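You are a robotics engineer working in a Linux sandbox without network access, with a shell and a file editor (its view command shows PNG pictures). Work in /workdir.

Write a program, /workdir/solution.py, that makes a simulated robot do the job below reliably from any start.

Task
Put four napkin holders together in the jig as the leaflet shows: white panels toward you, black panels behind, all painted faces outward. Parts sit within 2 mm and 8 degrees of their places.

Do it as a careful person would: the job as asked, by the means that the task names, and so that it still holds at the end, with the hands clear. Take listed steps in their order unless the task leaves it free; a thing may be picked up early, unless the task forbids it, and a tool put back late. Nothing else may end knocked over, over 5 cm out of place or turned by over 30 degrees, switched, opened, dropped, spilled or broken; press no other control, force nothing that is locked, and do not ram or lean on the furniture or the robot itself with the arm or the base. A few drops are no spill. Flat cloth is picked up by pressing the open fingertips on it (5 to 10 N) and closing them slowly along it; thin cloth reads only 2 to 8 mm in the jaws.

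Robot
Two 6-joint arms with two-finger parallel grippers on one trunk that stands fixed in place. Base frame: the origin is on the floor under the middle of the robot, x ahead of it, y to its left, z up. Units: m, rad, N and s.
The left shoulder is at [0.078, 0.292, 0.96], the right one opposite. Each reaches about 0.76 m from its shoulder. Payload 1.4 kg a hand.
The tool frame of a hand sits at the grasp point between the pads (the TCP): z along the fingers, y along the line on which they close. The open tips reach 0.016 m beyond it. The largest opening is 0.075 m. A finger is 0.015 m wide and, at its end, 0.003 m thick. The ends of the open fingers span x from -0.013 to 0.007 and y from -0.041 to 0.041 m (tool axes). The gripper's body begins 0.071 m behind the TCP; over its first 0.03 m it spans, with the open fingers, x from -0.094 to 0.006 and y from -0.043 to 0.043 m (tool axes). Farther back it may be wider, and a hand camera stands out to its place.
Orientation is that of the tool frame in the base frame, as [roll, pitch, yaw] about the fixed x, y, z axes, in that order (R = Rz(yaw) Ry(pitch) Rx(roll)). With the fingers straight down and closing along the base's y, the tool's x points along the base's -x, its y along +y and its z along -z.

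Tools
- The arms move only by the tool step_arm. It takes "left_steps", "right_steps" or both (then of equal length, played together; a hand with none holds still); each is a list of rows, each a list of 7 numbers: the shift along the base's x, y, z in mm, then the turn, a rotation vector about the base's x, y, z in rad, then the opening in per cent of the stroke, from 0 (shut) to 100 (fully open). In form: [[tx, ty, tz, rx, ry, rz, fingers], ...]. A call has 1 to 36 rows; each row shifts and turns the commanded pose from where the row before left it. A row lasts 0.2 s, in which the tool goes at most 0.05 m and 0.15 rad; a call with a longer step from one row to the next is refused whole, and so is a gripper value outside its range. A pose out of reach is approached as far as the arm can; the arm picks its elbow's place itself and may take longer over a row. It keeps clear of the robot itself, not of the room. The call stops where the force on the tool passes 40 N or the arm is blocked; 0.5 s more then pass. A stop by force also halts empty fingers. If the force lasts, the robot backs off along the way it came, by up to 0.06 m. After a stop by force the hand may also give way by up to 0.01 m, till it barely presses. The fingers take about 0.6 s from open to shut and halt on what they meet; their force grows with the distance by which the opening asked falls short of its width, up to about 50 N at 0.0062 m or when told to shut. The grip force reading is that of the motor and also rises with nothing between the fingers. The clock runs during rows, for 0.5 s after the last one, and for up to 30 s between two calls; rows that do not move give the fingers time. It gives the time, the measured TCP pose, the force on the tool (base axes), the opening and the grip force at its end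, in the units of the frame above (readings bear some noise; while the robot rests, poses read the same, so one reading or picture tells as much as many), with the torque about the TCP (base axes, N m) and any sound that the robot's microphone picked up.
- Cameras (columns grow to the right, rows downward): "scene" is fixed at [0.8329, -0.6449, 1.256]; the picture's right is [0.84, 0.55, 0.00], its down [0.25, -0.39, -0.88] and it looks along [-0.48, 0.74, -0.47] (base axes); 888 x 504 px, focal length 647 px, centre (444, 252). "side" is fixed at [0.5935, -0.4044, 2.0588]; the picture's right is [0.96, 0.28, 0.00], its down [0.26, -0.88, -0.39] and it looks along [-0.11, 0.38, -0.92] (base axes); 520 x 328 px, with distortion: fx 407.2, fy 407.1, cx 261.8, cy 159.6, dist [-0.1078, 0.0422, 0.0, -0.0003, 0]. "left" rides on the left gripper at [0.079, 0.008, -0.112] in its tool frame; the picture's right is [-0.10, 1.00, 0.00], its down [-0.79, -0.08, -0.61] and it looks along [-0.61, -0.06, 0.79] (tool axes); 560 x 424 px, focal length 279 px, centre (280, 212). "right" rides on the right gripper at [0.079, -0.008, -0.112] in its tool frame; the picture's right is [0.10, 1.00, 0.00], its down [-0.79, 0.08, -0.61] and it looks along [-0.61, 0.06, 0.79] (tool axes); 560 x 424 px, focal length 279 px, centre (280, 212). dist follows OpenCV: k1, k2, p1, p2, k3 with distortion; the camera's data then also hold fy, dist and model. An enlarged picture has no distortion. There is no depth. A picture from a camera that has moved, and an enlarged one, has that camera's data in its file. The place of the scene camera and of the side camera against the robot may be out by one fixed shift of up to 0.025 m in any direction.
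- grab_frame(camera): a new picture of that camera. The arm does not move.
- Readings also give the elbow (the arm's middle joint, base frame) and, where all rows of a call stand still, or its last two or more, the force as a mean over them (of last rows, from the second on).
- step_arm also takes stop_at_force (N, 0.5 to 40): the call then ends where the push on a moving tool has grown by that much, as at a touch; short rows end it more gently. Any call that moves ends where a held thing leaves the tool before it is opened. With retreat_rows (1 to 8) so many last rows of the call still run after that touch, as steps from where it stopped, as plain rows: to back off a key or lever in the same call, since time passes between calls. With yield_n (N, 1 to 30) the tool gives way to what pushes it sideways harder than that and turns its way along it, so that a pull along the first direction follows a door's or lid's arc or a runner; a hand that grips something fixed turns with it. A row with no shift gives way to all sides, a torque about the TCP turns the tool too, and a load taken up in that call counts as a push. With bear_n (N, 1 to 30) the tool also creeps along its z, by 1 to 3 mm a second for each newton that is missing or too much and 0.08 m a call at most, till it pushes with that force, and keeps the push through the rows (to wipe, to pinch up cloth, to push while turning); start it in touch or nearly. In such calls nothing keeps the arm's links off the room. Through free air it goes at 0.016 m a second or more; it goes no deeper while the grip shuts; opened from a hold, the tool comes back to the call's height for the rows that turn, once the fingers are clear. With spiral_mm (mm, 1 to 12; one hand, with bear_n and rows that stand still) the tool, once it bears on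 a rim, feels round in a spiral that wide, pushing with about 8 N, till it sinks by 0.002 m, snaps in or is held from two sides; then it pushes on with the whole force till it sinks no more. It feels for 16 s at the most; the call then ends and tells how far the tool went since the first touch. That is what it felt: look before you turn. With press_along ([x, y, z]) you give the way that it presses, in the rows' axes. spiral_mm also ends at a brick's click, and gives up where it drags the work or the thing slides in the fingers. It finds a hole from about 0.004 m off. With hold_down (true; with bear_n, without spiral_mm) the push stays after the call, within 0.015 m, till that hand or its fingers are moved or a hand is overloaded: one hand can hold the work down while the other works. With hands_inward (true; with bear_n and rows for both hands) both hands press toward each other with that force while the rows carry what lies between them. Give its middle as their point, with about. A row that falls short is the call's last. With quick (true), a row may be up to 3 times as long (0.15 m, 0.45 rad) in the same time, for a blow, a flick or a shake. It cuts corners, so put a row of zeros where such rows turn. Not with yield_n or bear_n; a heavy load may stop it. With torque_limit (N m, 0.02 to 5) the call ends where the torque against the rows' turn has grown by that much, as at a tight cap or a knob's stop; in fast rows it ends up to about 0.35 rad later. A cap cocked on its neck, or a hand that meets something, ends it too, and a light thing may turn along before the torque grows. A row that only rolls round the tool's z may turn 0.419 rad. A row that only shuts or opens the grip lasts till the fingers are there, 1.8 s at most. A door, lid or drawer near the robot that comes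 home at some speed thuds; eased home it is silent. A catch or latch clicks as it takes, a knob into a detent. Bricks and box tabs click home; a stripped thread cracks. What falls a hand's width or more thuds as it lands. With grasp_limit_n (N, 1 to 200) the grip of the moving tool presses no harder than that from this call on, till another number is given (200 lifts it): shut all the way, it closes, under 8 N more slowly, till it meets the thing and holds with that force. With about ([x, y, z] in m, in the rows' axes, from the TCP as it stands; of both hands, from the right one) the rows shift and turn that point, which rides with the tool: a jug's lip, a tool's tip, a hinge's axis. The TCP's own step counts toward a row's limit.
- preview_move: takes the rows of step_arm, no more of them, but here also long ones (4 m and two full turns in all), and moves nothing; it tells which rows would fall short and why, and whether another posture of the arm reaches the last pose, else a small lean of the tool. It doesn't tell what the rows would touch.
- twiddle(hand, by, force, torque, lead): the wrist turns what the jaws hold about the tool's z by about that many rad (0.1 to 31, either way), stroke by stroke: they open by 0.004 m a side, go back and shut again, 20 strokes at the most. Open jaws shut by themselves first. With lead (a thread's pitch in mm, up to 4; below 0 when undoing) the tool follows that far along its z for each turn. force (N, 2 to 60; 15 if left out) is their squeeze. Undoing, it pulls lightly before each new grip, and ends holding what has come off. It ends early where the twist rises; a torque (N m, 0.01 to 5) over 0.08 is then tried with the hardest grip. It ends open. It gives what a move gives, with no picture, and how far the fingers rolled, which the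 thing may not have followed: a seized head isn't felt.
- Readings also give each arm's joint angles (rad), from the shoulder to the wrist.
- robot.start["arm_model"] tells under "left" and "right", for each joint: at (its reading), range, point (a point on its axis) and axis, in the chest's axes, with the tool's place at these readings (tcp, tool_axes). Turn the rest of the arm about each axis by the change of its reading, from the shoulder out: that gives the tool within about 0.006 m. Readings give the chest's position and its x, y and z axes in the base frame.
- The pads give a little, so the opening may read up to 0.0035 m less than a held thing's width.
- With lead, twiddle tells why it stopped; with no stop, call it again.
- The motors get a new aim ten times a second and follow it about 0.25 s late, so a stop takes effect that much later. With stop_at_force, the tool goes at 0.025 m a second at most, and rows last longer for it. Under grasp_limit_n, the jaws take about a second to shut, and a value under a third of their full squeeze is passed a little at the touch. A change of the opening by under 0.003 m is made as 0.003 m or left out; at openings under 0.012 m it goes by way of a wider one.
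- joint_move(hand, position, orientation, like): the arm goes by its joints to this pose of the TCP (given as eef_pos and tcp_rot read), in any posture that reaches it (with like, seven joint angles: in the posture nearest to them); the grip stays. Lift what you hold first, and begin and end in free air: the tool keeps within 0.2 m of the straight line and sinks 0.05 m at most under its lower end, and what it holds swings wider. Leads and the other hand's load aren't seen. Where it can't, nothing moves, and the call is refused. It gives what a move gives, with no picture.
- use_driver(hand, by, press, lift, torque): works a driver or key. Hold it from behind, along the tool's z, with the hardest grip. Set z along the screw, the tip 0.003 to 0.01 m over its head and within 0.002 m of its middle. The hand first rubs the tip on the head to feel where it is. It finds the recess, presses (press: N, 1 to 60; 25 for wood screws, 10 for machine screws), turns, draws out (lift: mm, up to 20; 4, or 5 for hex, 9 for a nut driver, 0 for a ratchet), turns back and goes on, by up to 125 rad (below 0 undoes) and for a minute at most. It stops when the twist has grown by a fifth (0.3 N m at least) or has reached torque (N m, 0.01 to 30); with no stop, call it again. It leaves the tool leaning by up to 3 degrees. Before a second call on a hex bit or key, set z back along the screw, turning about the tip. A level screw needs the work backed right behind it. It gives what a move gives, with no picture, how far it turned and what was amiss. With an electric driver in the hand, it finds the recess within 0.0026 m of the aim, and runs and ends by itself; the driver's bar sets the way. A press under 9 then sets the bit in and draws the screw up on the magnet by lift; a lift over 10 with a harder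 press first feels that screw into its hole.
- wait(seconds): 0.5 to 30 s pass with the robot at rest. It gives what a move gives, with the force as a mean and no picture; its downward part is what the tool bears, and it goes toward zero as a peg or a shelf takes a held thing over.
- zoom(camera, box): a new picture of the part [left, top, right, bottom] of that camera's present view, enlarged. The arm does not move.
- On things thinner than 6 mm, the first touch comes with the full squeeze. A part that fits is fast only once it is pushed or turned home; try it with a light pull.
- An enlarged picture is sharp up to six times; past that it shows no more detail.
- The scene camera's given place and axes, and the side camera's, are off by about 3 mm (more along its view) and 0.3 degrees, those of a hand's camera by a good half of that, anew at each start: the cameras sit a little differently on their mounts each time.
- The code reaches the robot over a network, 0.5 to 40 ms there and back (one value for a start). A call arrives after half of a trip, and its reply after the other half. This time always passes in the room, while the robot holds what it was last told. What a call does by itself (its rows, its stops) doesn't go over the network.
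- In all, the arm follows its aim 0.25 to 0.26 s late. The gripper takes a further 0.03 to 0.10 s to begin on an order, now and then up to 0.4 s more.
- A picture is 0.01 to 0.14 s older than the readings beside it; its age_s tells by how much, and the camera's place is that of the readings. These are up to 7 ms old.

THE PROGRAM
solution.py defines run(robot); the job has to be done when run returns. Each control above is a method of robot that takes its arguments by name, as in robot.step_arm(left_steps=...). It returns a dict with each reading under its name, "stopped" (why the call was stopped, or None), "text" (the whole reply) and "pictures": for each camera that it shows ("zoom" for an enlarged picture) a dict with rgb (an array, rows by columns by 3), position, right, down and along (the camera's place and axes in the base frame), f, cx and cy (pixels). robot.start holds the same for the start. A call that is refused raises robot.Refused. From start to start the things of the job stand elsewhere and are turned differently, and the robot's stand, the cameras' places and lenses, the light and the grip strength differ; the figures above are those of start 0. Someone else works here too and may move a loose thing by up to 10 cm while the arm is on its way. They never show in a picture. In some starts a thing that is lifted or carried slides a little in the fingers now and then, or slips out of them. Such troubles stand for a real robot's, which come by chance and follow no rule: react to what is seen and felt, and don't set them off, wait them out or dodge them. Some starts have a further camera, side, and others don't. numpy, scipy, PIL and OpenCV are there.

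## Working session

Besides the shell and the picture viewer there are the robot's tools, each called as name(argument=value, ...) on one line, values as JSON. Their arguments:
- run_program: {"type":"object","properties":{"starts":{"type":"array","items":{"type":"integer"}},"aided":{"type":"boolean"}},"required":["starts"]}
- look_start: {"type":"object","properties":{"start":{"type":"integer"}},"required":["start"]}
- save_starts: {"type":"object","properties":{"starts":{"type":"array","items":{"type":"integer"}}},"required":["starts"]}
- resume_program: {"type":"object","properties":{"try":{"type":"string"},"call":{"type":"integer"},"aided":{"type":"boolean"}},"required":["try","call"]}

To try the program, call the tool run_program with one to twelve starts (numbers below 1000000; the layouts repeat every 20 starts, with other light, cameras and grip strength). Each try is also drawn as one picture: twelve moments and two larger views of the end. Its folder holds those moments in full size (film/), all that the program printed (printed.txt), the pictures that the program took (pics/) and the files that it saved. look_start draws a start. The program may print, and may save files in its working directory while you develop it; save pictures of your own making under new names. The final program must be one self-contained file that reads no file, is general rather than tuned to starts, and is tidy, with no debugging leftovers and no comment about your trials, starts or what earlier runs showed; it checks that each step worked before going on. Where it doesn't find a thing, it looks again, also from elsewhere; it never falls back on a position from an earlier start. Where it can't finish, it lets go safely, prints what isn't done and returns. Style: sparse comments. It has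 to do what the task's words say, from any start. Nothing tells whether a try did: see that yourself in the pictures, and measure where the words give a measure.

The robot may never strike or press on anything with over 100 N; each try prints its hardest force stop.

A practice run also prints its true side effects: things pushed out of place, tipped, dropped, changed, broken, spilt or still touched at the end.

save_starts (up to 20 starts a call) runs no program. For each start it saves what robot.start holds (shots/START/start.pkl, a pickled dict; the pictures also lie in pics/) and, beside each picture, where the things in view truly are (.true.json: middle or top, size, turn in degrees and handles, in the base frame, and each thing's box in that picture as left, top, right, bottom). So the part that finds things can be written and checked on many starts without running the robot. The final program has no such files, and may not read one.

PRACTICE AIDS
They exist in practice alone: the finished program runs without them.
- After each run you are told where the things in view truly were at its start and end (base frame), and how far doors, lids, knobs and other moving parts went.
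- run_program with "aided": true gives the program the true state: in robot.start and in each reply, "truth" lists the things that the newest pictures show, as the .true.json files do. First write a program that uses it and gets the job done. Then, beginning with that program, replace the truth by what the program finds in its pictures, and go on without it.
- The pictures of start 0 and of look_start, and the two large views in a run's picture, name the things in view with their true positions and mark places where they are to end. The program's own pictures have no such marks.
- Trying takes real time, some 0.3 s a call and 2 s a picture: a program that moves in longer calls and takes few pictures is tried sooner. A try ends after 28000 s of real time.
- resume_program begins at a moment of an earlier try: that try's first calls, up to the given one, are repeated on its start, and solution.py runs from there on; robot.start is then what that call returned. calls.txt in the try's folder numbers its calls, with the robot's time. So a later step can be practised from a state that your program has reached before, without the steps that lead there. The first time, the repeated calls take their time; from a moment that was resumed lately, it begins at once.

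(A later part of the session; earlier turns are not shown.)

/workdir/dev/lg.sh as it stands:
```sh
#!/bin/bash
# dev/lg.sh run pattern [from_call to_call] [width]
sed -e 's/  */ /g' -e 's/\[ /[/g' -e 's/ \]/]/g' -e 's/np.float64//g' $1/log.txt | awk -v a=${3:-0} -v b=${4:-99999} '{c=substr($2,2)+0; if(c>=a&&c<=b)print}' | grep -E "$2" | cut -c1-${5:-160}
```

run_program(starts=[190,191,192,193,194,195,196,197,198,199])

```text
start 190: the program ran to its end; ended at 1372 s after 773 calls; force stops 0; side effects: none; picture: runs/048_start190/film.png
truly, at the start (base frame, m): white panel middle [0.257, 0.158, 0.783], turned -45.0 degrees; white panel middle [0.291, 0.192, 0.783], turned -45.0 degrees; white panel middle [0.325, 0.226, 0.783], turned -45.0 degrees; white panel middle [0.358, 0.26, 0.783], turned -45.0 degrees; white base middle [0.491, 0.171, 0.756], turned 164.0 degrees; white base middle [0.389, 0.126, 0.759], turned 146.0 degrees; black panel middle [0.582, -0.168, 0.783], turned -45.0 degrees; black panel middle [0.616, -0.134, 0.783], turned -45.0 degrees; black panel middle [0.649, -0.1, 0.783], turned -45.0 degrees; black panel middle [0.683, -0.066, 0.783], turned -45.0 degrees; white base middle [0.517, -0.22, 0.743], turned 57.0 degrees; white base middle [0.644, -0.276, 0.75], turned 159.0 degrees; leaflet middle [0.651, 0.318, 0.873], turned -39.0 degrees
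truly, at the end (base frame, m): white panel middle [0.443, 0.109, 0.789], turned -45.0 degrees; white panel middle [0.534, 0.018, 0.789], turned -45.0 degrees; white panel middle [0.378, 0.044, 0.789], turned -45.0 degrees; white panel middle [0.47, -0.046, 0.789], turned -45.0 degrees; white base middle [0.457, 0.123, 0.755], turned 135.0 degrees; white base middle [0.392, 0.058, 0.755], turned 135.0 degrees; black panel middle [0.498, -0.017, 0.789], turned 135.0 degrees; black panel middle [0.407, 0.073, 0.789], turned 135.0 degrees; black panel middle [0.563, 0.048, 0.789], turned 135.0 degrees; black panel middle [0.472, 0.138, 0.789], turned 135.0 degrees; white base middle [0.483, -0.031, 0.755], turned -45.0 degrees; white base middle [0.548, 0.033, 0.755], turned 135.0 degrees; leaflet middle [0.651, 0.318, 0.873], turned -39.0 degrees
DONE
cpu 142 setbacks: []

start 191: the program ran to its end; ended at 1520 s after 796 calls; force stops 0; side effects: none; picture: runs/048_start191/film.png
truly, at the start (base frame, m): white panel middle [0.257, 0.158, 0.783], turned -45.0 degrees; white panel middle [0.291, 0.192, 0.783], turned -45.0 degrees; white panel middle [0.325, 0.226, 0.783], turned -45.0 degrees; white panel middle [0.358, 0.26, 0.783], turned -45.0 degrees; white base middle [0.506, 0.185, 0.743], turned 138.0 degrees; white base middle [0.317, 0.363, 0.752], turned -131.0 degrees; black panel middle [0.582, -0.168, 0.783], turned -45.0 degrees; black panel middle [0.616, -0.134, 0.783], turned -45.0 degrees; black panel middle [0.649, -0.1, 0.783], turned -45.0 degrees; black panel middle [0.683, -0.066, 0.783], turned -45.0 degrees; white base middle [0.78, -0.207, 0.754], turned -142.0 degrees; white base middle [0.497, -0.1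, 0.759], turned -140.0 degrees; leaflet middle [0.64, 0.307, 0.873], turned -49.0 degrees
truly, at the end (base frame, m): white panel middle [0.444, 0.109, 0.789], turned -45.0 degrees; white panel middle [0.534, 0.018, 0.789], turned -45.0 degrees; white panel middle [0.378, 0.044, 0.789], turned -45.0 degrees; white panel middle [0.469, -0.047, 0.789], turned -45.0 degrees; white base middle [0.548, 0.032, 0.755], turned 135.0 degrees; white base middle [0.458, 0.123, 0.755], turned 135.0 degrees; black panel middle [0.498, -0.018, 0.789], turned 135.0 degrees; black panel middle [0.407, 0.072, 0.789], turned 135.0 degrees; black panel middle [0.563, 0.047, 0.789], turned 135.0 degrees; black panel middle [0.472, 0.138, 0.789], turned 135.0 degrees; white base middle [0.483, -0.033, 0.755], turned 135.0 degrees; white base middle [0.392, 0.058, 0.755], turned 135.0 degrees; leaflet middle [0.64, 0.307, 0.873], turned -49.0 degrees
DONE
cpu 190 setbacks: []

start 192: the program ran to its end; ended at 1408 s after 750 calls; force stops 0; side effects: none; picture: runs/048_start192/film.png
truly, at the start (base frame, m): white panel middle [0.257, 0.158, 0.783], turned -45.0 degrees; white panel middle [0.291, 0.192, 0.783], turned -45.0 degrees; white panel middle [0.324, 0.226, 0.783], turned -45.0 degrees; white panel middle [0.358, 0.26, 0.783], turned -45.0 degrees; white base middle [0.281, 0.016, 0.743], turned -67.0 degrees; white base middle [0.237, 0.344, 0.758], turned -46.0 degrees; black panel middle [0.582, -0.168, 0.783], turned -45.0 degrees; black panel middle [0.616, -0.134, 0.783], turned -45.0 degrees; black panel middle [0.65, -0.1, 0.783], turned -45.0 degrees; black panel middle [0.683, -0.066, 0.783], turned -45.0 degrees; white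 base middle [0.756, -0.298, 0.752], turned -47.0 degrees; white base middle [0.455, -0.18, 0.743], turned 121.0 degrees; leaflet middle [0.703, 0.261, 0.873], turned -57.0 degrees
truly, at the end (base frame, m): white panel middle [0.443, 0.109, 0.789], turned -45.0 degrees; white panel middle [0.534, 0.019, 0.789], turned -45.0 degrees; white panel middle [0.378, 0.045, 0.789], turned -45.0 degrees; white panel middle [0.469, -0.045, 0.789], turned -45.0 degrees; white base middle [0.393, 0.059, 0.755], turned -45.0 degrees; white base middle [0.457, 0.123, 0.755], turned -45.0 degrees; black panel middle [0.497, -0.017, 0.789], turned 135.0 degrees; black panel middle [0.407, 0.074, 0.789], turned 135.0 degrees; black panel middle [0.563, 0.048, 0.789], turned 135.0 degrees; black panel middle [0.472, 0.138, 0.789], turned 135.0 degrees; white base middle [0.548, 0.033, 0.755], turned -45.0 degrees; white base middle [0.483, -0.031, 0.755], turned -45.0 degrees
DONE
cpu 148 setbacks: ['c213 a base part is no longer where it was']

start 193: the program ran to its end; ended at 1434 s after 797 calls; force stops 0; side effects: none; picture: runs/048_start193/film.png
truly, at the start (base frame, m): white panel middle [0.221, 0.264, 0.783], turned -45.0 degrees; white panel middle [0.255, 0.298, 0.783], turned -45.0 degrees; white panel middle [0.289, 0.332, 0.783], turned -45.0 degrees; white panel middle [0.323, 0.366, 0.783], turned -45.0 degrees; white base middle [0.43, 0.305, 0.756], turned 40.0 degrees; white base middle [0.262, 0.498, 0.744], turned 41.0 degrees; black panel middle [0.546, -0.062, 0.783], turned -45.0 degrees; black panel middle [0.58, -0.028, 0.783], turned -45.0 degrees; black panel middle [0.614, 0.006, 0.783], turned -45.0 degrees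; black panel middle [0.648, 0.04, 0.783], turned -45.0 degrees; white base middle [0.61, -0.199, 0.745], turned 18.0 degrees; white base middle [0.47, 0.056, 0.759], turned 125.0 degrees; leaflet middle [0.606, 0.424, 0.873], turned -35.0 degrees
truly, at the end (base frame, m): white panel middle [0.434, 0.06, 0.789], turned -45.0 degrees; white panel middle [0.408, 0.216, 0.789], turned -45.0 degrees; white panel middle [0.499, 0.126, 0.789], turned -45.0 degrees; white panel middle [0.343, 0.151, 0.789], turned -45.0 degrees; white base middle [0.422, 0.23, 0.755], turned -45.0 degrees; white base middle [0.358, 0.165, 0.755], turned -45.0 degrees; black panel middle [0.463, 0.089, 0.789], turned 135.0 degrees; black panel middle [0.372, 0.179, 0.789], turned 135.0 degrees; black panel middle [0.528, 0.154, 0.789], turned 135.0 degrees; black panel middle [0.436, 0.244, 0.789], turned 135.0 degrees; white base middle [0.513, 0.14, 0.755], turned -45.0 degrees; white base middle [0.448, 0.074, 0.755], turned 135.0 degrees; leaflet middle [0.606, 0.424, 0.873], turned -35.0 degrees
DONE
cpu 130 setbacks: []

start 194: the program ran to its end; ended at 1459 s after 824 calls; force stops 0; side effects: none; picture: runs/048_start194/film.png
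truly, at the start (base frame, m): white panel middle [0.221, 0.264, 0.783], turned -45.0 degrees; white panel middle [0.255, 0.298, 0.783], turned -45.0 degrees; white panel middle [0.289, 0.332, 0.783], turned -45.0 degrees; white panel middle [0.323, 0.366, 0.783], turned -45.0 degrees; white base middle [0.353, 0.161, 0.759], turned -22.0 degrees; white base middle [0.271, 0.511, 0.743], turned -131.0 degrees; black panel middle [0.546, -0.062, 0.783], turned -45.0 degrees; black panel middle [0.58, -0.028, 0.783], turned -45.0 degrees; black panel middle [0.614, 0.006, 0.783], turned -45.0 degrees; black panel middle [0.648, 0.04, 0.783], turned -45.0 degrees; white base middle [0.753, -0.19, 0.743], turned 41.0 degrees; white base middle [0.491, 0.072, 0.759], turned -131.0 degrees
truly, at the end (base frame, m): white panel middle [0.407, 0.216, 0.789], turned -45.0 degrees; white panel middle [0.342, 0.151, 0.789], turned -45.0 degrees; white panel middle [0.499, 0.124, 0.789], turned -45.0 degrees; white panel middle [0.434, 0.06, 0.789], turned -45.0 degrees; white base middle [0.356, 0.165, 0.755], turned -45.0 degrees; white base middle [0.448, 0.074, 0.755], turned 135.0 degrees; black panel middle [0.463, 0.089, 0.789], turned 135.0 degrees; black panel middle [0.371, 0.179, 0.789], turned 135.0 degrees; black panel middle [0.527, 0.153, 0.789], turned 135.0 degrees; black panel middle [0.436, 0.245, 0.789], turned 135.0 degrees; white base middle [0.513, 0.139, 0.755], turned -45.0 degrees; white base middle [0.421, 0.23, 0.755], turned 135.0 degrees
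DONE
cpu 156 setbacks: []

start 195: the program ran to its end; ended at 1421 s after 800 calls; force stops 0; side effects: none; picture: runs/048_start195/film.png
truly, at the start (base frame, m): white panel middle [0.257, 0.158, 0.783], turned -45.0 degrees; white panel middle [0.291, 0.192, 0.783], turned -45.0 degrees; white panel middle [0.325, 0.226, 0.783], turned -45.0 degrees; white panel middle [0.358, 0.26, 0.783], turned -45.0 degrees; white base middle [0.333, 0.041, 0.757], turned 53.0 degrees; white base middle [0.471, 0.117, 0.759], turned -95.0 degrees; black panel middle [0.582, -0.168, 0.783], turned -45.0 degrees; black panel middle [0.616, -0.134, 0.783], turned -45.0 degrees; black panel middle [0.649, -0.1, 0.783], turned -45.0 degrees; black panel middle [0.683, -0.066, 0.783], turned -45.0 degrees; white base middle [0.708, -0.321, 0.755], turned -68.0 degrees; white base middle [0.545, -0.247, 0.743], turned -162.0 degrees; leaflet middle [0.714, 0.203, 0.873], turned -62.0 degrees
truly, at the end (base frame, m): white panel middle [0.379, 0.045, 0.789], turned -45.0 degrees; white panel middle [0.443, 0.108, 0.789], turned -45.0 degrees; white panel middle [0.535, 0.019, 0.789], turned -45.0 degrees; white panel middle [0.469, -0.047, 0.789], turned -45.0 degrees; white base middle [0.393, 0.059, 0.755], turned 135.0 degrees; white base middle [0.457, 0.123, 0.755], turned -45.0 degrees; black panel middle [0.498, -0.018, 0.789], turned 135.0 degrees; black panel middle [0.407, 0.074, 0.789], turned 135.0 degrees; black panel middle [0.563, 0.048, 0.789], turned 135.0 degrees; black panel middle [0.472, 0.138, 0.789], turned 135.0 degrees; white base middle [0.548, 0.033, 0.755], turned -45.0 degrees; white base middle [0.483, -0.033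, 0.755], turned 135.0 degrees
DONE
cpu 176 setbacks: ['c318 the left arm is held back']

start 196: the program ran to its end; ended at 1444 s after 865 calls; force stops 0; side effects: none; picture: runs/048_start196/film.png
truly, at the start (base frame, m): white panel middle [0.257, 0.229, 0.783], turned -45.0 degrees; white panel middle [0.291, 0.262, 0.783], turned -45.0 degrees; white panel middle [0.324, 0.296, 0.783], turned -45.0 degrees; white panel middle [0.358, 0.33, 0.783], turned -45.0 degrees; white base middle [0.363, 0.199, 0.759], turned -135.0 degrees; white base middle [0.344, 0.421, 0.743], turned -57.0 degrees; black panel middle [0.582, -0.097, 0.783], turned -45.0 degrees; black panel middle [0.616, -0.063, 0.783], turned -45.0 degrees; black panel middle [0.649, -0.029, 0.783], turned -45.0 degrees; black panel middle [0.683, 0.005, 0.783], turned -45.0 degrees; white base middle [0.411, -0.051, 0.743], turned -117.0 degrees; white base middle [0.477, 0.06, 0.759], turned -166.0 degrees; leaflet middle [0.683, 0.326, 0.873], turned -44.0 degrees
truly, at the end (base frame, m): white panel middle [0.444, 0.18, 0.789], turned -45.0 degrees; white panel middle [0.378, 0.115, 0.789], turned -45.0 degrees; white panel middle [0.534, 0.089, 0.789], turned -45.0 degrees; white panel middle [0.47, 0.025, 0.789], turned -45.0 degrees; white base middle [0.392, 0.129, 0.755], turned -45.0 degrees; white base middle [0.548, 0.104, 0.755], turned -45.0 degrees; black panel middle [0.498, 0.054, 0.789], turned 135.0 degrees; black panel middle [0.407, 0.143, 0.789], turned 135.0 degrees; black panel middle [0.563, 0.119, 0.789], turned 135.0 degrees; black panel middle [0.472, 0.208, 0.789], turned 135.0 degrees; white base middle [0.458, 0.194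, 0.755], turned -45.0 degrees; white base middle [0.484, 0.039, 0.755], turned 135.0 degrees
DONE
cpu 165 setbacks: ['c126 the base part does not go in', 'c177 the base part does not go in', 'c476 the back right black panel seems to have left its place']

start 197: the program ran to its end; ended at 1601 s after 904 calls; force stops 0; side effects: none; picture: runs/048_start197/film.png
truly, at the start (base frame, m): white panel middle [0.221, 0.264, 0.783], turned -45.0 degrees; white panel middle [0.255, 0.298, 0.783], turned -45.0 degrees; white panel middle [0.289, 0.332, 0.783], turned -45.0 degrees; white panel middle [0.323, 0.366, 0.783], turned -45.0 degrees; white base middle [0.239, 0.13, 0.743], turned 40.0 degrees; white base middle [0.322, 0.462, 0.743], turned 145.0 degrees; black panel middle [0.546, -0.062, 0.783], turned -45.0 degrees; black panel middle [0.58, -0.028, 0.783], turned -45.0 degrees; black panel middle [0.614, 0.006, 0.783], turned -45.0 degrees; black panel middle [0.648, 0.04, 0.783], turned -45.0 degrees; white base middle [0.525, -0.134, 0.743], turned 107.0 degrees; white base middle [0.723, -0.132, 0.756], turned 61.0 degrees; leaflet middle [0.702, 0.256, 0.873], turned -39.0 degrees
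truly, at the end (base frame, m): white panel middle [0.408, 0.215, 0.789], turned -44.0 degrees; white panel middle [0.343, 0.151, 0.789], turned -45.0 degrees; white panel middle [0.498, 0.125, 0.789], turned -45.0 degrees; white panel middle [0.434, 0.059, 0.789], turned -45.0 degrees; white base middle [0.513, 0.139, 0.755], turned 135.0 degrees; white base middle [0.357, 0.165, 0.755], turned 135.0 degrees; black panel middle [0.463, 0.088, 0.789], turned 135.0 degrees; black panel middle [0.371, 0.179, 0.789], turned 135.0 degrees; black panel middle [0.527, 0.154, 0.789], turned 135.0 degrees; black panel middle [0.437, 0.244, 0.789], turned 136.0 degrees; white base middle [0.422, 0.23, 0.755], turned -44.0 degrees; white base middle [0.448, 0.073, 0.755], turned -45.0 degrees
DONE
cpu 162 setbacks: ['c142 a base part is no longer where it was', 'c185 a base part is no longer where it was', 'c280 the base part does not go in', 'c325 the base part does not go in']

start 198: the program ran to its end; ended at 1116 s after 640 calls; force stops 0; side effects: none; picture: runs/048_start198/film.png
truly, at the start (base frame, m): white panel middle [0.393, -0.07, 0.783], turned -90.0 degrees; white panel middle [0.441, -0.07, 0.783], turned -90.0 degrees; white panel middle [0.489, -0.07, 0.783], turned -90.0 degrees; white panel middle [0.537, -0.07, 0.783], turned -90.0 degrees; white base middle [0.419, 0.075, 0.758], turned -88.0 degrees; white base middle [0.623, -0.012, 0.743], turned -46.0 degrees; black panel middle [0.392, -0.53, 0.783], turned -90.0 degrees; black panel middle [0.44, -0.53, 0.783], turned -90.0 degrees; black panel middle [0.488, -0.53, 0.783], turned -90.0 degrees; black panel middle [0.536, -0.53, 0.783], turned -90.0 degrees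; white base middle [0.394, -0.76, 0.751], turned -106.0 degrees; white base middle [0.499, -0.385, 0.759], turned 121.0 degrees
truly, at the end (base frame, m): white panel middle [0.491, -0.235, 0.789], turned -90.0 degrees; white panel middle [0.491, -0.364, 0.789], turned -90.0 degrees; white panel middle [0.4, -0.236, 0.789], turned -90.0 degrees; white panel middle [0.4, -0.364, 0.789], turned -90.0 degrees; white base middle [0.51, -0.364, 0.755], turned 90.0 degrees; white base middle [0.511, -0.236, 0.755], turned -90.0 degrees; black panel middle [0.44, -0.364, 0.789], turned 90.0 degrees; black panel middle [0.44, -0.235, 0.789], turned 90.0 degrees; black panel middle [0.531, -0.364, 0.789], turned 90.0 degrees; black panel middle [0.531, -0.236, 0.789], turned 90.0 degrees; white base middle [0.419, -0.236, 0.755], turned 90.0 degrees; white base middle [0.419, -0.363, 0.755], turned 90.0 degrees
DONE
cpu 122 setbacks: []

start 199: the program ran to its end; ended at 1552 s after 853 calls; force stops 0; side effects: none; picture: runs/048_start199/film.png
truly, at the start (base frame, m): white panel middle [0.257, 0.158, 0.783], turned -45.0 degrees; white panel middle [0.291, 0.192, 0.783], turned -45.0 degrees; white panel middle [0.324, 0.226, 0.783], turned -45.0 degrees; white panel middle [0.358, 0.26, 0.783], turned -45.0 degrees; white base middle [0.436, 0.117, 0.759], turned -99.0 degrees; white base middle [0.237, 0.344, 0.758], turned -46.0 degrees; black panel middle [0.582, -0.168, 0.783], turned -45.0 degrees; black panel middle [0.616, -0.134, 0.783], turned -45.0 degrees; black panel middle [0.65, -0.1, 0.783], turned -45.0 degrees; black panel middle [0.683, -0.066, 0.783], turned -45.0 degrees; white base middle [0.495, -0.075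, 0.759], turned 173.0 degrees; white base middle [0.804, -0.26, 0.751], turned 69.0 degrees; leaflet middle [0.582, 0.251, 0.873], turned -37.0 degrees
truly, at the end (base frame, m): white panel middle [0.444, 0.11, 0.789], turned -45.0 degrees; white panel middle [0.534, 0.019, 0.789], turned -45.0 degrees; white panel middle [0.378, 0.043, 0.789], turned -45.0 degrees; white panel middle [0.47, -0.046, 0.789], turned -45.0 degrees; white base middle [0.392, 0.058, 0.755], turned -45.0 degrees; white base middle [0.458, 0.124, 0.755], turned -45.0 degrees; black panel middle [0.498, -0.017, 0.789], turned 135.0 degrees; black panel middle [0.407, 0.072, 0.789], turned 135.0 degrees; black panel middle [0.562, 0.047, 0.789], turned 135.0 degrees; black panel middle [0.472, 0.138, 0.789], turned 136.0 degrees; white base middle [0.483, -0.032, 0.755], turned 135.0 degrees; white base middle [0.548, 0.033, 0.755], turned -45.0 degrees; leaflet middle [0.582, 0.251, 0.873], turned -37.0 degrees
DONE
cpu 167 setbacks: []
```

```bash
cd /workdir && cp -r parts tmp/parts_048 && cat dev/score.py | head -40; for s in 192 195 196 197; do echo == $s; dev/lg.sh runs/048_start$s "SETBACK|STROKE|DRAG" 0 2000 170; done
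```

```text
"""python3 dev/score.py < pasted truth lines"""
import re,sys,numpy as np,math
txt=sys.stdin.read()
def parse(l): return [(k,np.array(eval(p)),float(a)) for k,p,a in re.findall(r'(white panel|black panel|white base) middle (\[[^\]]*\]), turned (-?[\d.]+)',l)]
for blk in txt.strip().split('\n'):
    name,c,rest=blk.split('|'); cx,cy,yaw=eval(c); yaw=math.radians(yaw)
    R=np.array([[math.cos(yaw),math.sin(yaw)],[-math.sin(yaw),math.cos(yaw)]])
    out=[]
    for k,p in zip('wwwwBBbbbbBB',np.array(eval(rest)).reshape(-1,2)):
        u,v=R@(p-[cx,cy]); vs=dict(w=[26,-66],b=[66,-26],B=[46,-46])[k]
        du=u-np.sign(u)*64; dv=min((v-x for x in vs),key=abs); out.append('%s(%.1f,%.1f)'%(k,du,dv))
    print(name,' '.join(out))
== 192
 256.4 c151 DRAG base
 256.4 c151 STROKE right push [470.44 -85.09 16.14 62.61 120.37 55.43] [1.38 47.98 -0.] to [440.46 -24.1 16.02 3.11 10.68 34.01]
 369.1 c213 SETBACK a base part is no longer where it was
== 195
 215.8 c130 DRAG base
 215.8 c130 STROKE right push [407.74 -46.73 31.34 -64.96 115.89 17.05] [-25.14 -58.85 0.] to [427.23 -114.29 5.5 0. -0. -155.78]
 543.1 c318 SETBACK the left arm is held back
== 196
 198.6 c126 SETBACK the base part does not go in
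 253.2 c177 SETBACK the base part does not go in
 754.3 c476 SETBACK the back right black panel seems to have left its place
== 197
 244.2 c142 SETBACK a base part is no longer where it was
 325.1 c185 SETBACK a base part is no longer where it was
 466.2 c280 SETBACK the base part does not go in
 515.7 c325 SETBACK the base part does not go in
```

View /workdir/runs/048_start197/film.png

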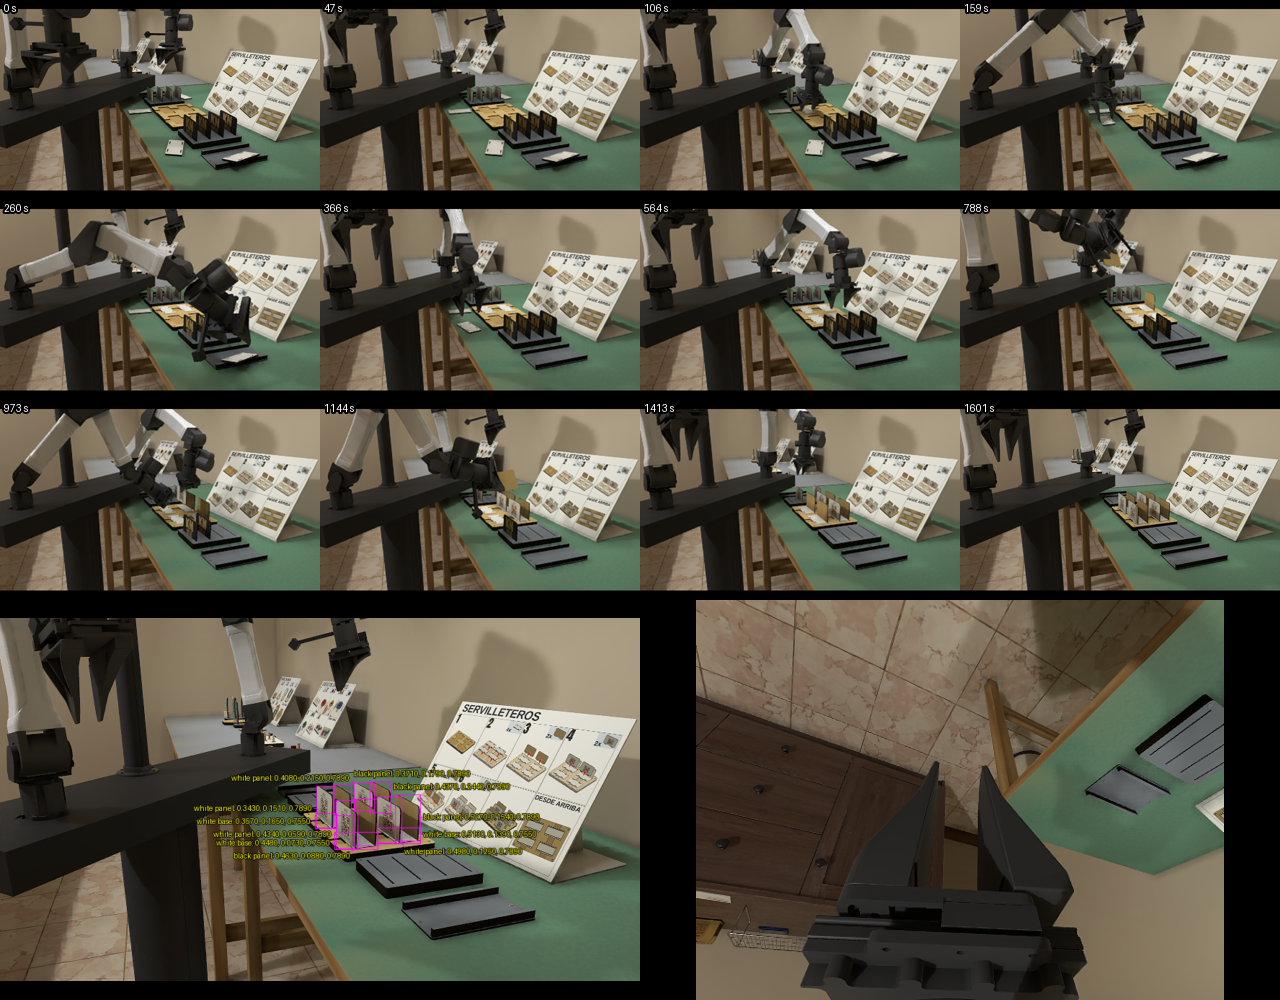

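```bash
cd /workdir && cat parts/f_plan.py
```

```text
# ---------------------------------------------------------------- choosing grips

HALF_TURN = rot("z", math.pi)
REGRIP = 20.0
UPRIGHT = 20 * DEG
STRIDE, GYRATION = 4 * MM, 30 * MM
FAR = 0.7


class Grips:
    """Tool poses in a part's frame, the width that they hold, and what speaks against each."""

    def __init__(self, poses, width, cost):
        self.poses, self.width, self.cost = poses, width, cost + np.zeros(len(poses))
        self.opening = min(width + 0.011, STROKE)

    def where(self, chosen):
        return Grips(self.poses[chosen], self.width, self.cost[chosen])

    def best(self, extra, count):
        """The cheapest few, once this is added to their cost."""
        total = self.cost + extra
        return Grips(self.poses, self.width, total).where(np.argsort(total)[:min(count, np.isfinite(total).sum())])


def edge_grips(top, width, depth, places):
    """Across a lying part whose upper face has the frame top, with the fingertips this deep."""
    along, tilt, cant, veer, flip = grid(np.array(places) * MM, np.arange(-58.5, 59, 6.5) * DEG,
                                         np.array([0, 9, -9]) * DEG, np.array([0, 8, -8]) * DEG, [0, math.pi])
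    height = -depth + 6.3 * MM * abs(np.sin(tilt)) - 0.44 * width * abs(np.sin(cant))
    poses = shift(along, 0, height) @ rot("z", veer) @ rot("x", cant) @ rot("z", flip) @ rot("y", math.pi + tilt)
    outmost = abs(along) + width / 2 * abs(veer)
    cost = tilt ** 2 + 20 * abs(along) + 8 * abs(cant) + 10 * abs(veer) + 500 * np.maximum(outmost - 0.042, 0)
    fits = (outmost < 0.047) & ((veer == 0) | (abs(tilt) > 0.7) & (abs(along) > 0.03))
    return Grips(top @ poses @ shift(z=-0.016), width, cost).where(fits)


def face_grips():
    """On the faces of a panel, from all round its rim."""
    rim = np.array([(x, z) for x in (-38, -26, -13, 0, 13, 26, 38) for z in (11, 57)]
                   + [(x, z) for x in (-38, 38) for z in (26, 42)]
                   + [(x, z) for x in (-49, -45, 45, 49) for z in (52, 58)]) * MM
    spot, tilt, flip = grid(range(len(rim)), np.arange(-180, 180, 7.5) * DEG, [0, math.pi])
    x, z = rim[spot.astype(int)].T
    poses = shift(x, 0, z) @ rot("y", math.pi + tilt) @ rot("z", flip)
    tips, roots = (abs(carry(poses, [[0, 0, depth]])[:, 0] - [0, 0, 0.0344]) for depth in (0.016, -0.024))
    fits = (tips[:, 0] < 0.044) & (tips[:, 2] < 0.028) & ((roots[:, 0] > 0.05) | (roots[:, 2] > 0.0344))
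    return Grips(poses, 0.003, 0.5 * tilt ** 2 + 15 * abs(x) + 5000 * np.maximum(abs(x) - 0.04, 0)).where(fits)


GRIPS = {"base": [edge_grips(top, 0.05, 0.0047, [0, 4, -4, 15, -15, 28, -28, 36, -36, 42, -42, 46, -46]) for top in FACES["base"]],
         "white": [face_grips()] + [edge_grips(top, 0.069, 0.0027, [0, 6, -6]) for top in FACES["white"]]}
GRIPS["black"] = GRIPS["white"]


class Place:
    """Where a part belongs: a pocket of the jig, or a pair of slots in the base that lies in a pocket."""

    def __init__(self, name, kind, T, pocket=None):
        self.name, self.kind, self.local, self.pocket = name, kind, T, pocket
        self.part, self.rightings, self.alarms = None, 0, 0

    @property
    def T(self):
        if self.pocket is None:
            return self.local
        return (self.pocket.part.T if self.pocket.part else self.pocket.local) @ self.local

    def variants(self):
        return [self.T, self.T @ HALF_TURN] if self.kind == "base" else [self.T]


def rise(kind):
    """How far a part is lifted before it travels."""
    return 0.045 if kind == "base" else 0.095


def leans(part, grips):
    return grips.width < 0.01 and part.top[2, 2] > 0.1


def approach(part, grips, back):
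    """Tool poses this far back from grips: the jaws come from above, but slide along the faces of a part that leans."""
    tools = part.T @ grips.poses
    return tools @ shift(z=-back) if leans(part, grips) else shift(z=back) @ tools


def held(arm):
    return Grips(arm.grasp[None], arm.width, 0)


def effort(arm, tools, opening, lift, bodies, slack=0, stretch=False):
    """Cost of working at each tool pose and rising from it; infinite where the arm cannot. Slack trims the margins."""
    q = arm.joints(shift(z=np.array([0, 0.15, 0.5, 1]) * lift)[:, None] @ tools)
    margin = leeway(q, stretch).min(0) + 0.05 * slack
    able = np.flatnonzero(margin > 0)
    for level in q:
        if len(able):
            able = able[arm.room(level[able], bodies, opening) > -(0.4 + 1.5 * slack) * MM]
    cost = np.full(len(tools), np.inf)
    # The robot's own guard halts a hand that comes close to the trunk.
    hand = carry(arm.root @ forward(q[0, able])[-1], hand_skin(opening)[0])
    cramped = 35 * MM - clearance(hand, 0, [Body(TRUNK, arm.cell.chest)], 35 * MM)
    cost[able] = 15000 * cramped ** 2 + 2 * REGRIP * (cramped > 14 * MM)
    cost[able] += 0.15 / (margin[able] + 0.05) + 8 * stretch * np.maximum(0.6 - q[0, able, 2], 0)
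    return cost


def blindness(arm, tools, cost, part, bodies):
    """These costs of tool poses at a lying part, raised where other things hide the part from the hand's camera."""
    able = np.flatnonzero(np.isfinite(cost))
    marks = carry(part.top, grid((-1, 0, 1), (-1, 1), 0).T * part.half)
    eyes = (shift(z=0.02) @ tools[able] @ arm.mount)[:, None, :3, 3]
    lines = np.linspace(marks, eyes, 24, axis=2)[:, :, 2:-4].reshape(-1, 18, 3)
    hidden = clearance(lines, 3 * MM, bodies, 1 * MM).reshape(-1, len(marks)) < 0
    return cost + np.bincount(able, 30 * hidden.mean(1) ** 2, len(cost))


def apart(holding, grips):
    """The room that each grip leaves to a hand that holds the part, also on its way in."""
    first = Body(finger_solids(min(holding.width + 0.021, STROKE)) + PALM, shift(z=1) @ holding.poses[0])
    points, margins = hand_skin(min(grips.width + 0.023, STROKE))
    tools = shift(z=1) @ grips.poses
    return np.min([clearance(carry(tools @ shift(z=-back), points), margins + 4 * MM, [first])
                   for back in (0, 0.02, 0.045)], axis=0)


def relief(points, bodies):
    """How high the bodies stand at these points, as seen from far above."""
    view = View(dict(rgb=np.zeros((1, 1, 3)), f=100, cx=0.5, cy=0.5, position=(0, 0, 100),
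                     right=(1, 0, 0), down=(0, -1, 0), along=(0, 0, -1)))
    return 100 - view.cast(points[..., :2] * [1, -1], bodies)[0]


def track(part, spot, way):
    """Level poses of a part's top, stride by stride, as a fingertip goes this way from a spot. Pushed off its middle, it turns."""
    poses = [part.level() @ inv(part.T) @ part.top]
    inward = way @ poses[0][:3, :3]
    for stride in range(50):
        normal = poses[-1][:3, :3] @ inward
        lever = np.cross(spot + stride * STRIDE * way - poses[-1][:3, 3], normal)[2]
        if abs(lever) > abs(inward[[1, 0, 2]]) @ part.half:
            break
        turn = STRIDE * (normal @ way) / (GYRATION ** 2 + lever ** 2)
        poses.append(nudged(poses[-1], turn * np.r_[GYRATION ** 2 * normal, 0, 0, lever]))
    return np.array(poses)


def shoves(part):
    """Spots on the upright sides of a part, each with the way into it and tool poses from which the shut fingertips push."""
    count, middle = 30000, part.top @ shift(z=-part.half[2])
    heading, tilt, roll, depth = random.uniform((-math.pi, 0, -math.pi, 0), (math.pi, 1.1, math.pi, 7 * MM), (count, 4)).T
    tools = rot("z", heading) @ rot("y", math.pi - tilt) @ rot("z", roll)
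    ends = carry(tools, np.vstack([solid.corners for solid in finger_solids(0)[::3]]))
    for side in np.vstack([np.eye(3), -np.eye(3)]):
        way = -middle[:3, :3] @ side * [1, 1, 0]
        if norm(way) < 0.7:
            continue
        way /= norm(way)
        front = ends[np.arange(count), (ends @ (way - [0, 0, 1.4])).argmax(1)]
        flanks = ends - front[:, None]
        overhang = (flanks @ way / np.maximum(flanks[..., 2], 3 * MM)).max(1)
        starts = -front - np.outer(5 * MM + overhang * (depth + part.half[2]), way) - np.outer(depth, [0, 0, 1])
        along = np.eye(3)[abs(np.cross(way, [0, 0, 1]) @ middle[:3, :3]).argmax()]
        for aside in (0, 0.35, -0.35, 0.7, -0.7):
            spot = carry(middle, (side + aside * along) * part.half)
            cost = tilt ** 2 + 6 * overhang ** 2 + 3 * abs(aside) + 1000 * (7 * MM - depth)
            yield Grips(shift(*(spot + starts).T) @ tools, 0, cost).where(overhang < 1.2), spot, [way]


class Planner:
    def __init__(self, cell):
        self.cell, self.failures = cell, 0

    def surroundings(self, *without):
        return self.cell.scene(*without) + [self.cell.trunk()]

    def picking(self, arm, part, grips, slack=0):
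        lift, bodies = rise(part.kind), self.surroundings(part)
        cost = effort(arm, part.T @ grips.poses, grips.opening, lift, bodies, slack, stretch=grips.width > 0.01)
        for back in (0.03, 0.06) if leans(part, grips) else ():
            cost += effort(arm, approach(part, grips, back), grips.opening, 0, bodies, slack)
        return cost if grips.width < 0.01 else blindness(arm, part.T @ grips.poses, cost, part, bodies)

    @functools.cache
    def setter(self, place):
        """The arm that is most at ease over a panel's place. Only this one leaves the other room to watch."""
        poses = GRIPS[place.kind][0].poses
        tools = place.T @ poses[poses[:, 2, 2] < -0.85]
        return max(self.cell.arms, key=lambda arm: leeway(arm.joints(shift(z=rise(place.kind)) @ tools)).max())

    def placing(self, arm, part, grips, place, slack=0):
        """Cost of setting a part in its place with each grip, for each way round."""
        cost = np.full((len(place.variants()), len(grips.poses)), np.inf)
        if place.pocket and not part.seat and arm is not self.setter(place):
            return cost
        steady = ((abs(grips.poses[:, 0, 3]) < 0.031 + 0.005 * slack) & (grips.poses[:, 2, 2] < -0.6 + 0.06 * slack)
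                  & (abs(grips.poses[:, 1, 1]) > 0.9))
        bodies = self.surroundings(part)
        for row, T in zip(cost, place.variants()):
            row[steady] = effort(arm, T @ grips.poses[steady], grips.opening - 0.003, rise(part.kind), bodies, slack)
        return cost

    def setters(self, arm, part, place, count):
        """The best grips with which this arm can set a part in its place."""
        grips = GRIPS[part.kind][0]
        return grips.best(self.placing(arm, part, grips, place).min(0), count)

    def righting(self, place):
        """The arm and the tool pose for taking hold of a panel in its place, near where a hand is now."""
        options = []
        for arm in self.cell.arms:
            grips = GRIPS[place.kind][0]
            cost = grips.cost + self.placing(arm, place.part, grips, place, slack=1)[0]
            for k in np.flatnonzero(np.isfinite(cost)):
                tool = place.T @ grips.poses[k]
                options.append((cost[k] + 30 * amiss(arm.tool, shift(z=0.045) @ tool), arm, tool))
        if not options:
            raise Setback(f"the {place.name} {place.kind} panel leans out of reach")
        return min(options, key=lambda option: option[0])[1:]

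    @staticmethod
    def covers(part, place):
        """Whether a loose part is in the way of a place."""
        column = np.vstack([carry(shift(z=z) @ place.T, SKINS[place.kind]) for z in (0, 0.006, 0.012)])
        return clearance(column[None], 0, [part])[0] < 3 * MM

    def open_places(self, part, places):
        others = [other for other in self.cell.loose() if other is not part]
        return [place for place in places if not any(self.covers(other, place) for other in others)]

    def onward(self, arm, part, grips, places):
        """Cost of getting a part from each grip of this arm into one of the places."""
        if part.kind == "base" and grips.poses[0, 2, 2] < 0:
            cost = np.full(len(grips.poses), REGRIP)
        else:
            own = any(len(self.setters(arm, part, place, 1).poses) for place in places)
            cost = np.full(len(grips.poses), (2 if own else 3) * REGRIP)
            for place in places:
                final = self.setters(arm.other, part, place, 6)
                for k in range(len(final.poses)):
                    spare = apart(final.where([k]), grips)
                    cost = np.minimum(cost, np.where(spare > 3 * MM, REGRIP + final.cost[k] - 100 * spare + 2, np.inf))
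        for place in self.open_places(part, places):
            cost = np.minimum(cost, self.placing(arm, part, grips, place).min(0))
        return cost

    def fetch(self, part, places, slack=0):
        """The cheapest way to pick a part up, as an arm and a grip, or None."""
        options = []
        for arm, grips in itertools.product(self.cell.arms, GRIPS[part.kind]):
            grips = grips.best(self.picking(arm, part, grips, slack), 400)
            if len(grips.poses):
                whim = random.uniform(0, 1.5 * self.failures + 1e-9, len(grips.poses))
                options.append((arm, grips.best(self.onward(arm, part, grips, places) + whim, 1)))
        return min(options, key=lambda option: option[1].cost[0], default=None)

    def resting_spot(self, arm, pockets):
        """A tool pose that lays the held base on free table, whence it can be taken to a pocket."""
        part, bodies = arm.load, self.surroundings()
        x, y, yaw = grid(np.arange(-0.42, 0.43, 0.03), np.arange(-0.16, 0.17, 0.025), np.arange(0, 360, 15) * DEG)
        spots = shift(x, y, 0.0055) @ rot("z", yaw)
        rim = carry(spots, part.skin * [1, 1, 0] + [0, 0, 0.004])
        spots = spots[(rim[..., 1].min(1) > TABLE_EDGE) & (clearance(rim, 0, bodies) > 9 * MM)]
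        closing = arm.grasp[:3, 1] * np.sign(arm.grasp[1, 1])
        grasp = rot("x", -math.atan2(closing[2], closing[1])) @ arm.grasp
        points, margins = hand_skin(0.061)
        lowest = min((carry(grasp, points)[:, 2] - margins).min(), carry(grasp, arm.cargo)[:, 2].min())
        grasp = shift(z=-0.005 - lowest) @ grasp
        cost = effort(arm, spots @ grasp, 0.061, 0.045, bodies)
        spots, cost = spots[np.isfinite(cost)], cost[np.isfinite(cost)]
        onward = 3 * REGRIP + 100 * norm(spots[:, :2, 3] - (self.cell.rig.floor() @ shift(0.4))[:2, 3], axis=1)
        for taker, pocket in itertools.product(self.cell.arms, pockets):
            grips = self.setters(taker, part, pocket, 4)
            for grip, extra in zip(grips.poses, grips.cost):
                onward = np.minimum(onward, effort(taker, spots @ grip, grips.opening + 0.008, 0.045, bodies) + extra)
        if not len(spots):
            raise Setback("no free spot to lay a base on")
        return spots[np.argmin(cost + onward)] @ grasp

    def meeting(self, giver, places):
        """Where the giver should hold its part out, and the grip with which the other hand takes it."""
        taker, part, bodies = giver.other, giver.load, self.surroundings()
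        grips = GRIPS[part.kind][0]
        spare = apart(held(giver), grips)
        grips = grips.best(np.where(spare > 0, -100 * spare, np.inf), 600)
        grips = grips.best(self.onward(taker, part, grips, places), 600)
        ways = shift(z=np.array([0, -0.05]))
        for count in (30, 60, 60, 150, 600):
            chosen = grips.where(grips.cost < grips.cost[:1] + REGRIP / 2) if count < 600 else grips
            chosen = chosen.best(random.uniform(0, count / 100, len(chosen.cost)), count)
            poses = shift(*carry(self.cell.rig.floor(), random.uniform((0.28, -0.2, 0.88), (0.52, 0.2, 1.05), (20000, 3))).T)
            poses[:, :3, :3] = Rotation.random(len(poses), random).as_matrix()
            poses = poses[poses[:, 1, 3] > TABLE_EDGE + 0.05]
            q = giver.joints(poses @ giver.grasp @ ways[:, None])
            keep = np.flatnonzero(leeway(q).min(0) > 0.15)[:60000 // count]
            poses, own, q = poses[keep], leeway(q[:, keep]).min(0), q[0, keep]
            reach = taker.joints(poses[:, None] @ chosen.poses @ ways[:, None, None])
            other = leeway(reach).min(0)
            cost = (0.3 / own + abs(q - giver.q) @ LEVERS + 6 * poses[:, 2, 3])[:, None] + chosen.cost
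            cost = np.where(other > 0.1, cost + 0.3 / np.maximum(other, 0.1), np.inf)
            for i, k in zip(*np.unravel_index(np.argsort(cost, axis=None)[:min(150, np.isfinite(cost).sum())], cost.shape)):
                if (giver.room(q[i, None], bodies, cargo=giver.cargo)[0] > TRANSIT
                        and taker.room(reach[:, i, k], bodies + giver.bodies(q[i])[1:]).min() > 1.5 * TRANSIT):
                    return q[i], chosen.where([k])
        raise Setback("the hands find no way to meet")

    def dumping(self, arm):
        """A tool pose that brings the held part down onto free table, as flat as may be."""
        x, y, heading, tilt, roll = random.uniform((-0.4, -0.15, -3.2, 0, -3.2), (0.4, 0.15, 3.2, 1, 3.2), (4000, 5)).T
        tools = shift(x, y) @ rot("z", heading) @ rot("y", math.pi - tilt) @ rot("z", roll)
        tools[:, 2, 3] = 2 * MM - carry(tools, arm.cargo)[..., 2].min(1)
        cargo, bodies = carry(tools, arm.cargo), self.surroundings()
        free = (clearance(cargo * [1, 1, 0] + [0, 0, 0.01], 0, bodies) > 9 * MM) & (cargo[..., 1].min(1) > TABLE_EDGE)
        cost = effort(arm, tools[free], arm.width + 0.009, 0.045, bodies) + 100 * cargo[free, :, 2].max(1)
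        if not np.isfinite(cost).any():
            raise Setback("no free spot to lay a part on")
        return tools[free][np.argmin(cost)]

    def draws(self, part):
        """Tool poses from which the shut fingertips can draw a lying part along by its face.

        Upright fingertips hold by friction. Slanted ones slide, so they start beside a slot and hook a corner into it.
        """
        count = 100000
        hook = (random.uniform(size=count) < 0.95) & (part.kind == "base")
        heading, roll = random.uniform(-math.pi, math.pi, (2, count))
        tilt = np.where(hook, random.uniform(0.5, 1.1, count), random.uniform(-UPRIGHT, UPRIGHT, count))
        tools = rot("z", heading) @ rot("y", math.pi - tilt) @ rot("z", roll * hook)
        tips = carry(tools, grid((-0.0055, 0.0055), (-0.003, 0.003), (0.016, 0.01)).T)
        weight = np.exp((tips[..., 2].min(1, keepdims=True) - tips[..., 2]) / (0.2 * MM))
        lowest = np.einsum("nk,nkc->nc", weight / weight.sum(1, keepdims=True), tips)
        flanks = tips - lowest[:, None]
        blunt = (abs(flanks[..., :2]) * [0.25, 0.4] - flanks[..., 2:]).max((1, 2)) > 0.1 * MM
        spots = random.uniform(-1, 1, (count, 3)) * (part.half - 10 * MM) * [1, 1, 0]
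        spots[hook] = np.sign(spots[hook]) * [0.028, 0.015, 0]
        tools[:, :3, 3] = spots - lowest
        under = carry(part.top, part.underside)
        gaps = np.minimum(clearance(under[:, None], 0, self.surroundings(part)), under[:, 2] - under[:, 2].min())
        borne = part.underside[gaps < 2.5 * MM, None, :2] + grid((-MM, MM), (-MM, MM)).T
        sides = ConvexHull(borne.reshape(-1, 2)).equations
        overhang = np.maximum((spots[:, :2] @ sides[:, :2].T + sides[:, 2]).max(1) + 3 * MM, 0)
        cost = tilt ** 2 + 20 * norm(spots, axis=1) + 600 * overhang
        return Grips(shift(z=0.002) @ part.top @ tools, 0, cost).where(~(hook & blunt))

    def slides(self, part, spot, way):
        """The poses in which a part comes to rest along its track, up to shortly before anything blocks it."""
        levels, thickness, tops = track(part, spot, way), 2 * part.half[2], []
        grounds = carry(levels, part.underside)
        grounds[..., 2] = relief(grounds, self.cell.scene(part))
        for level, ground in zip(levels, grounds):
            blocked = tops and carry(inv(tops[-1]), ground)[:, 2].max() > 2.4 * MM - thickness
            if blocked or level[1, 3] < TABLE_EDGE + 0.025 or abs(level[0, 3]) > TABLE_END:
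                break
            planes = ConvexHull(np.vstack([ground, [*level[:2, 3], -1]]) - level[:3, 3]).equations
            planes = planes[planes[:, 2] > 0.1]
            *normal, offset = planes[np.argmax(planes[:, 3] / planes[:, 2])]
            tops.append(nudged(level, np.r_[0, 0, (thickness - offset) / normal[2], np.cross([0, 0, 1], normal)]))
        return [top @ inv(part.top) @ part.T for top in tops[:-2]]

    def prospect(self, part, T):
        """What it would cost to go on with a part that lay at T."""
        start, grips = part.T, GRIPS[part.kind][0]
        part.T = T
        ease = np.sort(np.concatenate([grips.cost + self.picking(arm, part, grips) for arm in self.cell.arms]))
        slots = carry(part.top, grid((-0.028, 0.028), (-0.02, 0.02), 0).T)
        distance = min(norm((slots - (self.cell.rig.floor() @ arm.root)[:3, 3])[:, :2], axis=1).min() for arm in self.cell.arms)
        stranded = 100 * distance + 200 * (distance > FAR or not part.on_table) + 5000 * max(distance - FAR, 0)
        cost = min(ease[12] + 800 * (1 - part.top[2, 2]), stranded)
        part.T = start
        return cost

    def coaxing(self, part):
        """How to slide a part towards where it can be gripped.

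        Gives the arm, the tool's first pose, its shift, whether it pushes at a side, and where the part should end.
        """
        bodies, now, best, most = self.surroundings(part), self.prospect(part, part.T), None, -np.inf
        # On the face of a part that is propped up, the fingertips hold only for a short way, and not uphill.
        strokes = [(*stroke, True, 0.7) for stroke in shoves(part)]
        if part.top[2, 2] > 0.8:
            ways = rot("z", np.arange(18) * 20 * DEG)[:, :3, 0]
            strokes.append((self.draws(part), part.top[:3, 3], ways, False, 0.9 if part.on_table else 0.25))
        for (tools, spot, ways, pushes, chance), arm in itertools.product(sorted(strokes, key=lambda s: -s[-1]), self.cell.arms):
            chance *= random.uniform() ** min(self.failures / 8, 1)
            if chance * now <= most:
                continue
            tools = tools.best(np.where(leeway(arm.joints(tools.poses), stretch=True) > 0, 0, np.inf), 2000)
            cost = effort(arm, tools.poses, 0, 0.03, bodies + [part] * pushes, stretch=True)
            cost += 400 * np.maximum(0.55 - arm.joints(tools.poses)[:, 2], 0)
            tools = tools.best(blindness(arm, tools.poses, cost, part, bodies), 60)
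            for way in ways if len(tools.poses) else ():
                able = tools
                for stride, end in enumerate(self.slides(part, spot, way)):
                    slide = (stride + 2) * STRIDE * way
                    q = arm.joints(shift(*slide) @ able.poses)
                    able = able.where((leeway(q, stretch=True) > 0) & (arm.room(q, bodies, 0) > -0.4 * MM))
                    gain = chance * now - 0.5 * able.cost.min(initial=np.inf) - 20 * norm(slide)
                    if gain <= most or not pushes and end[2, 3] > part.T[2, 3] + 2 * MM:
                        break
                    if stride in ((7, 12, 18, 25, 35, 47) if part.on_table and not pushes else (4, 7, 10, 14, 19)):
                        gain -= chance * self.prospect(part, end)
                        if gain > most:
                            best, most = (arm, able.poses[0], slide, pushes, end), gain
        return best
```

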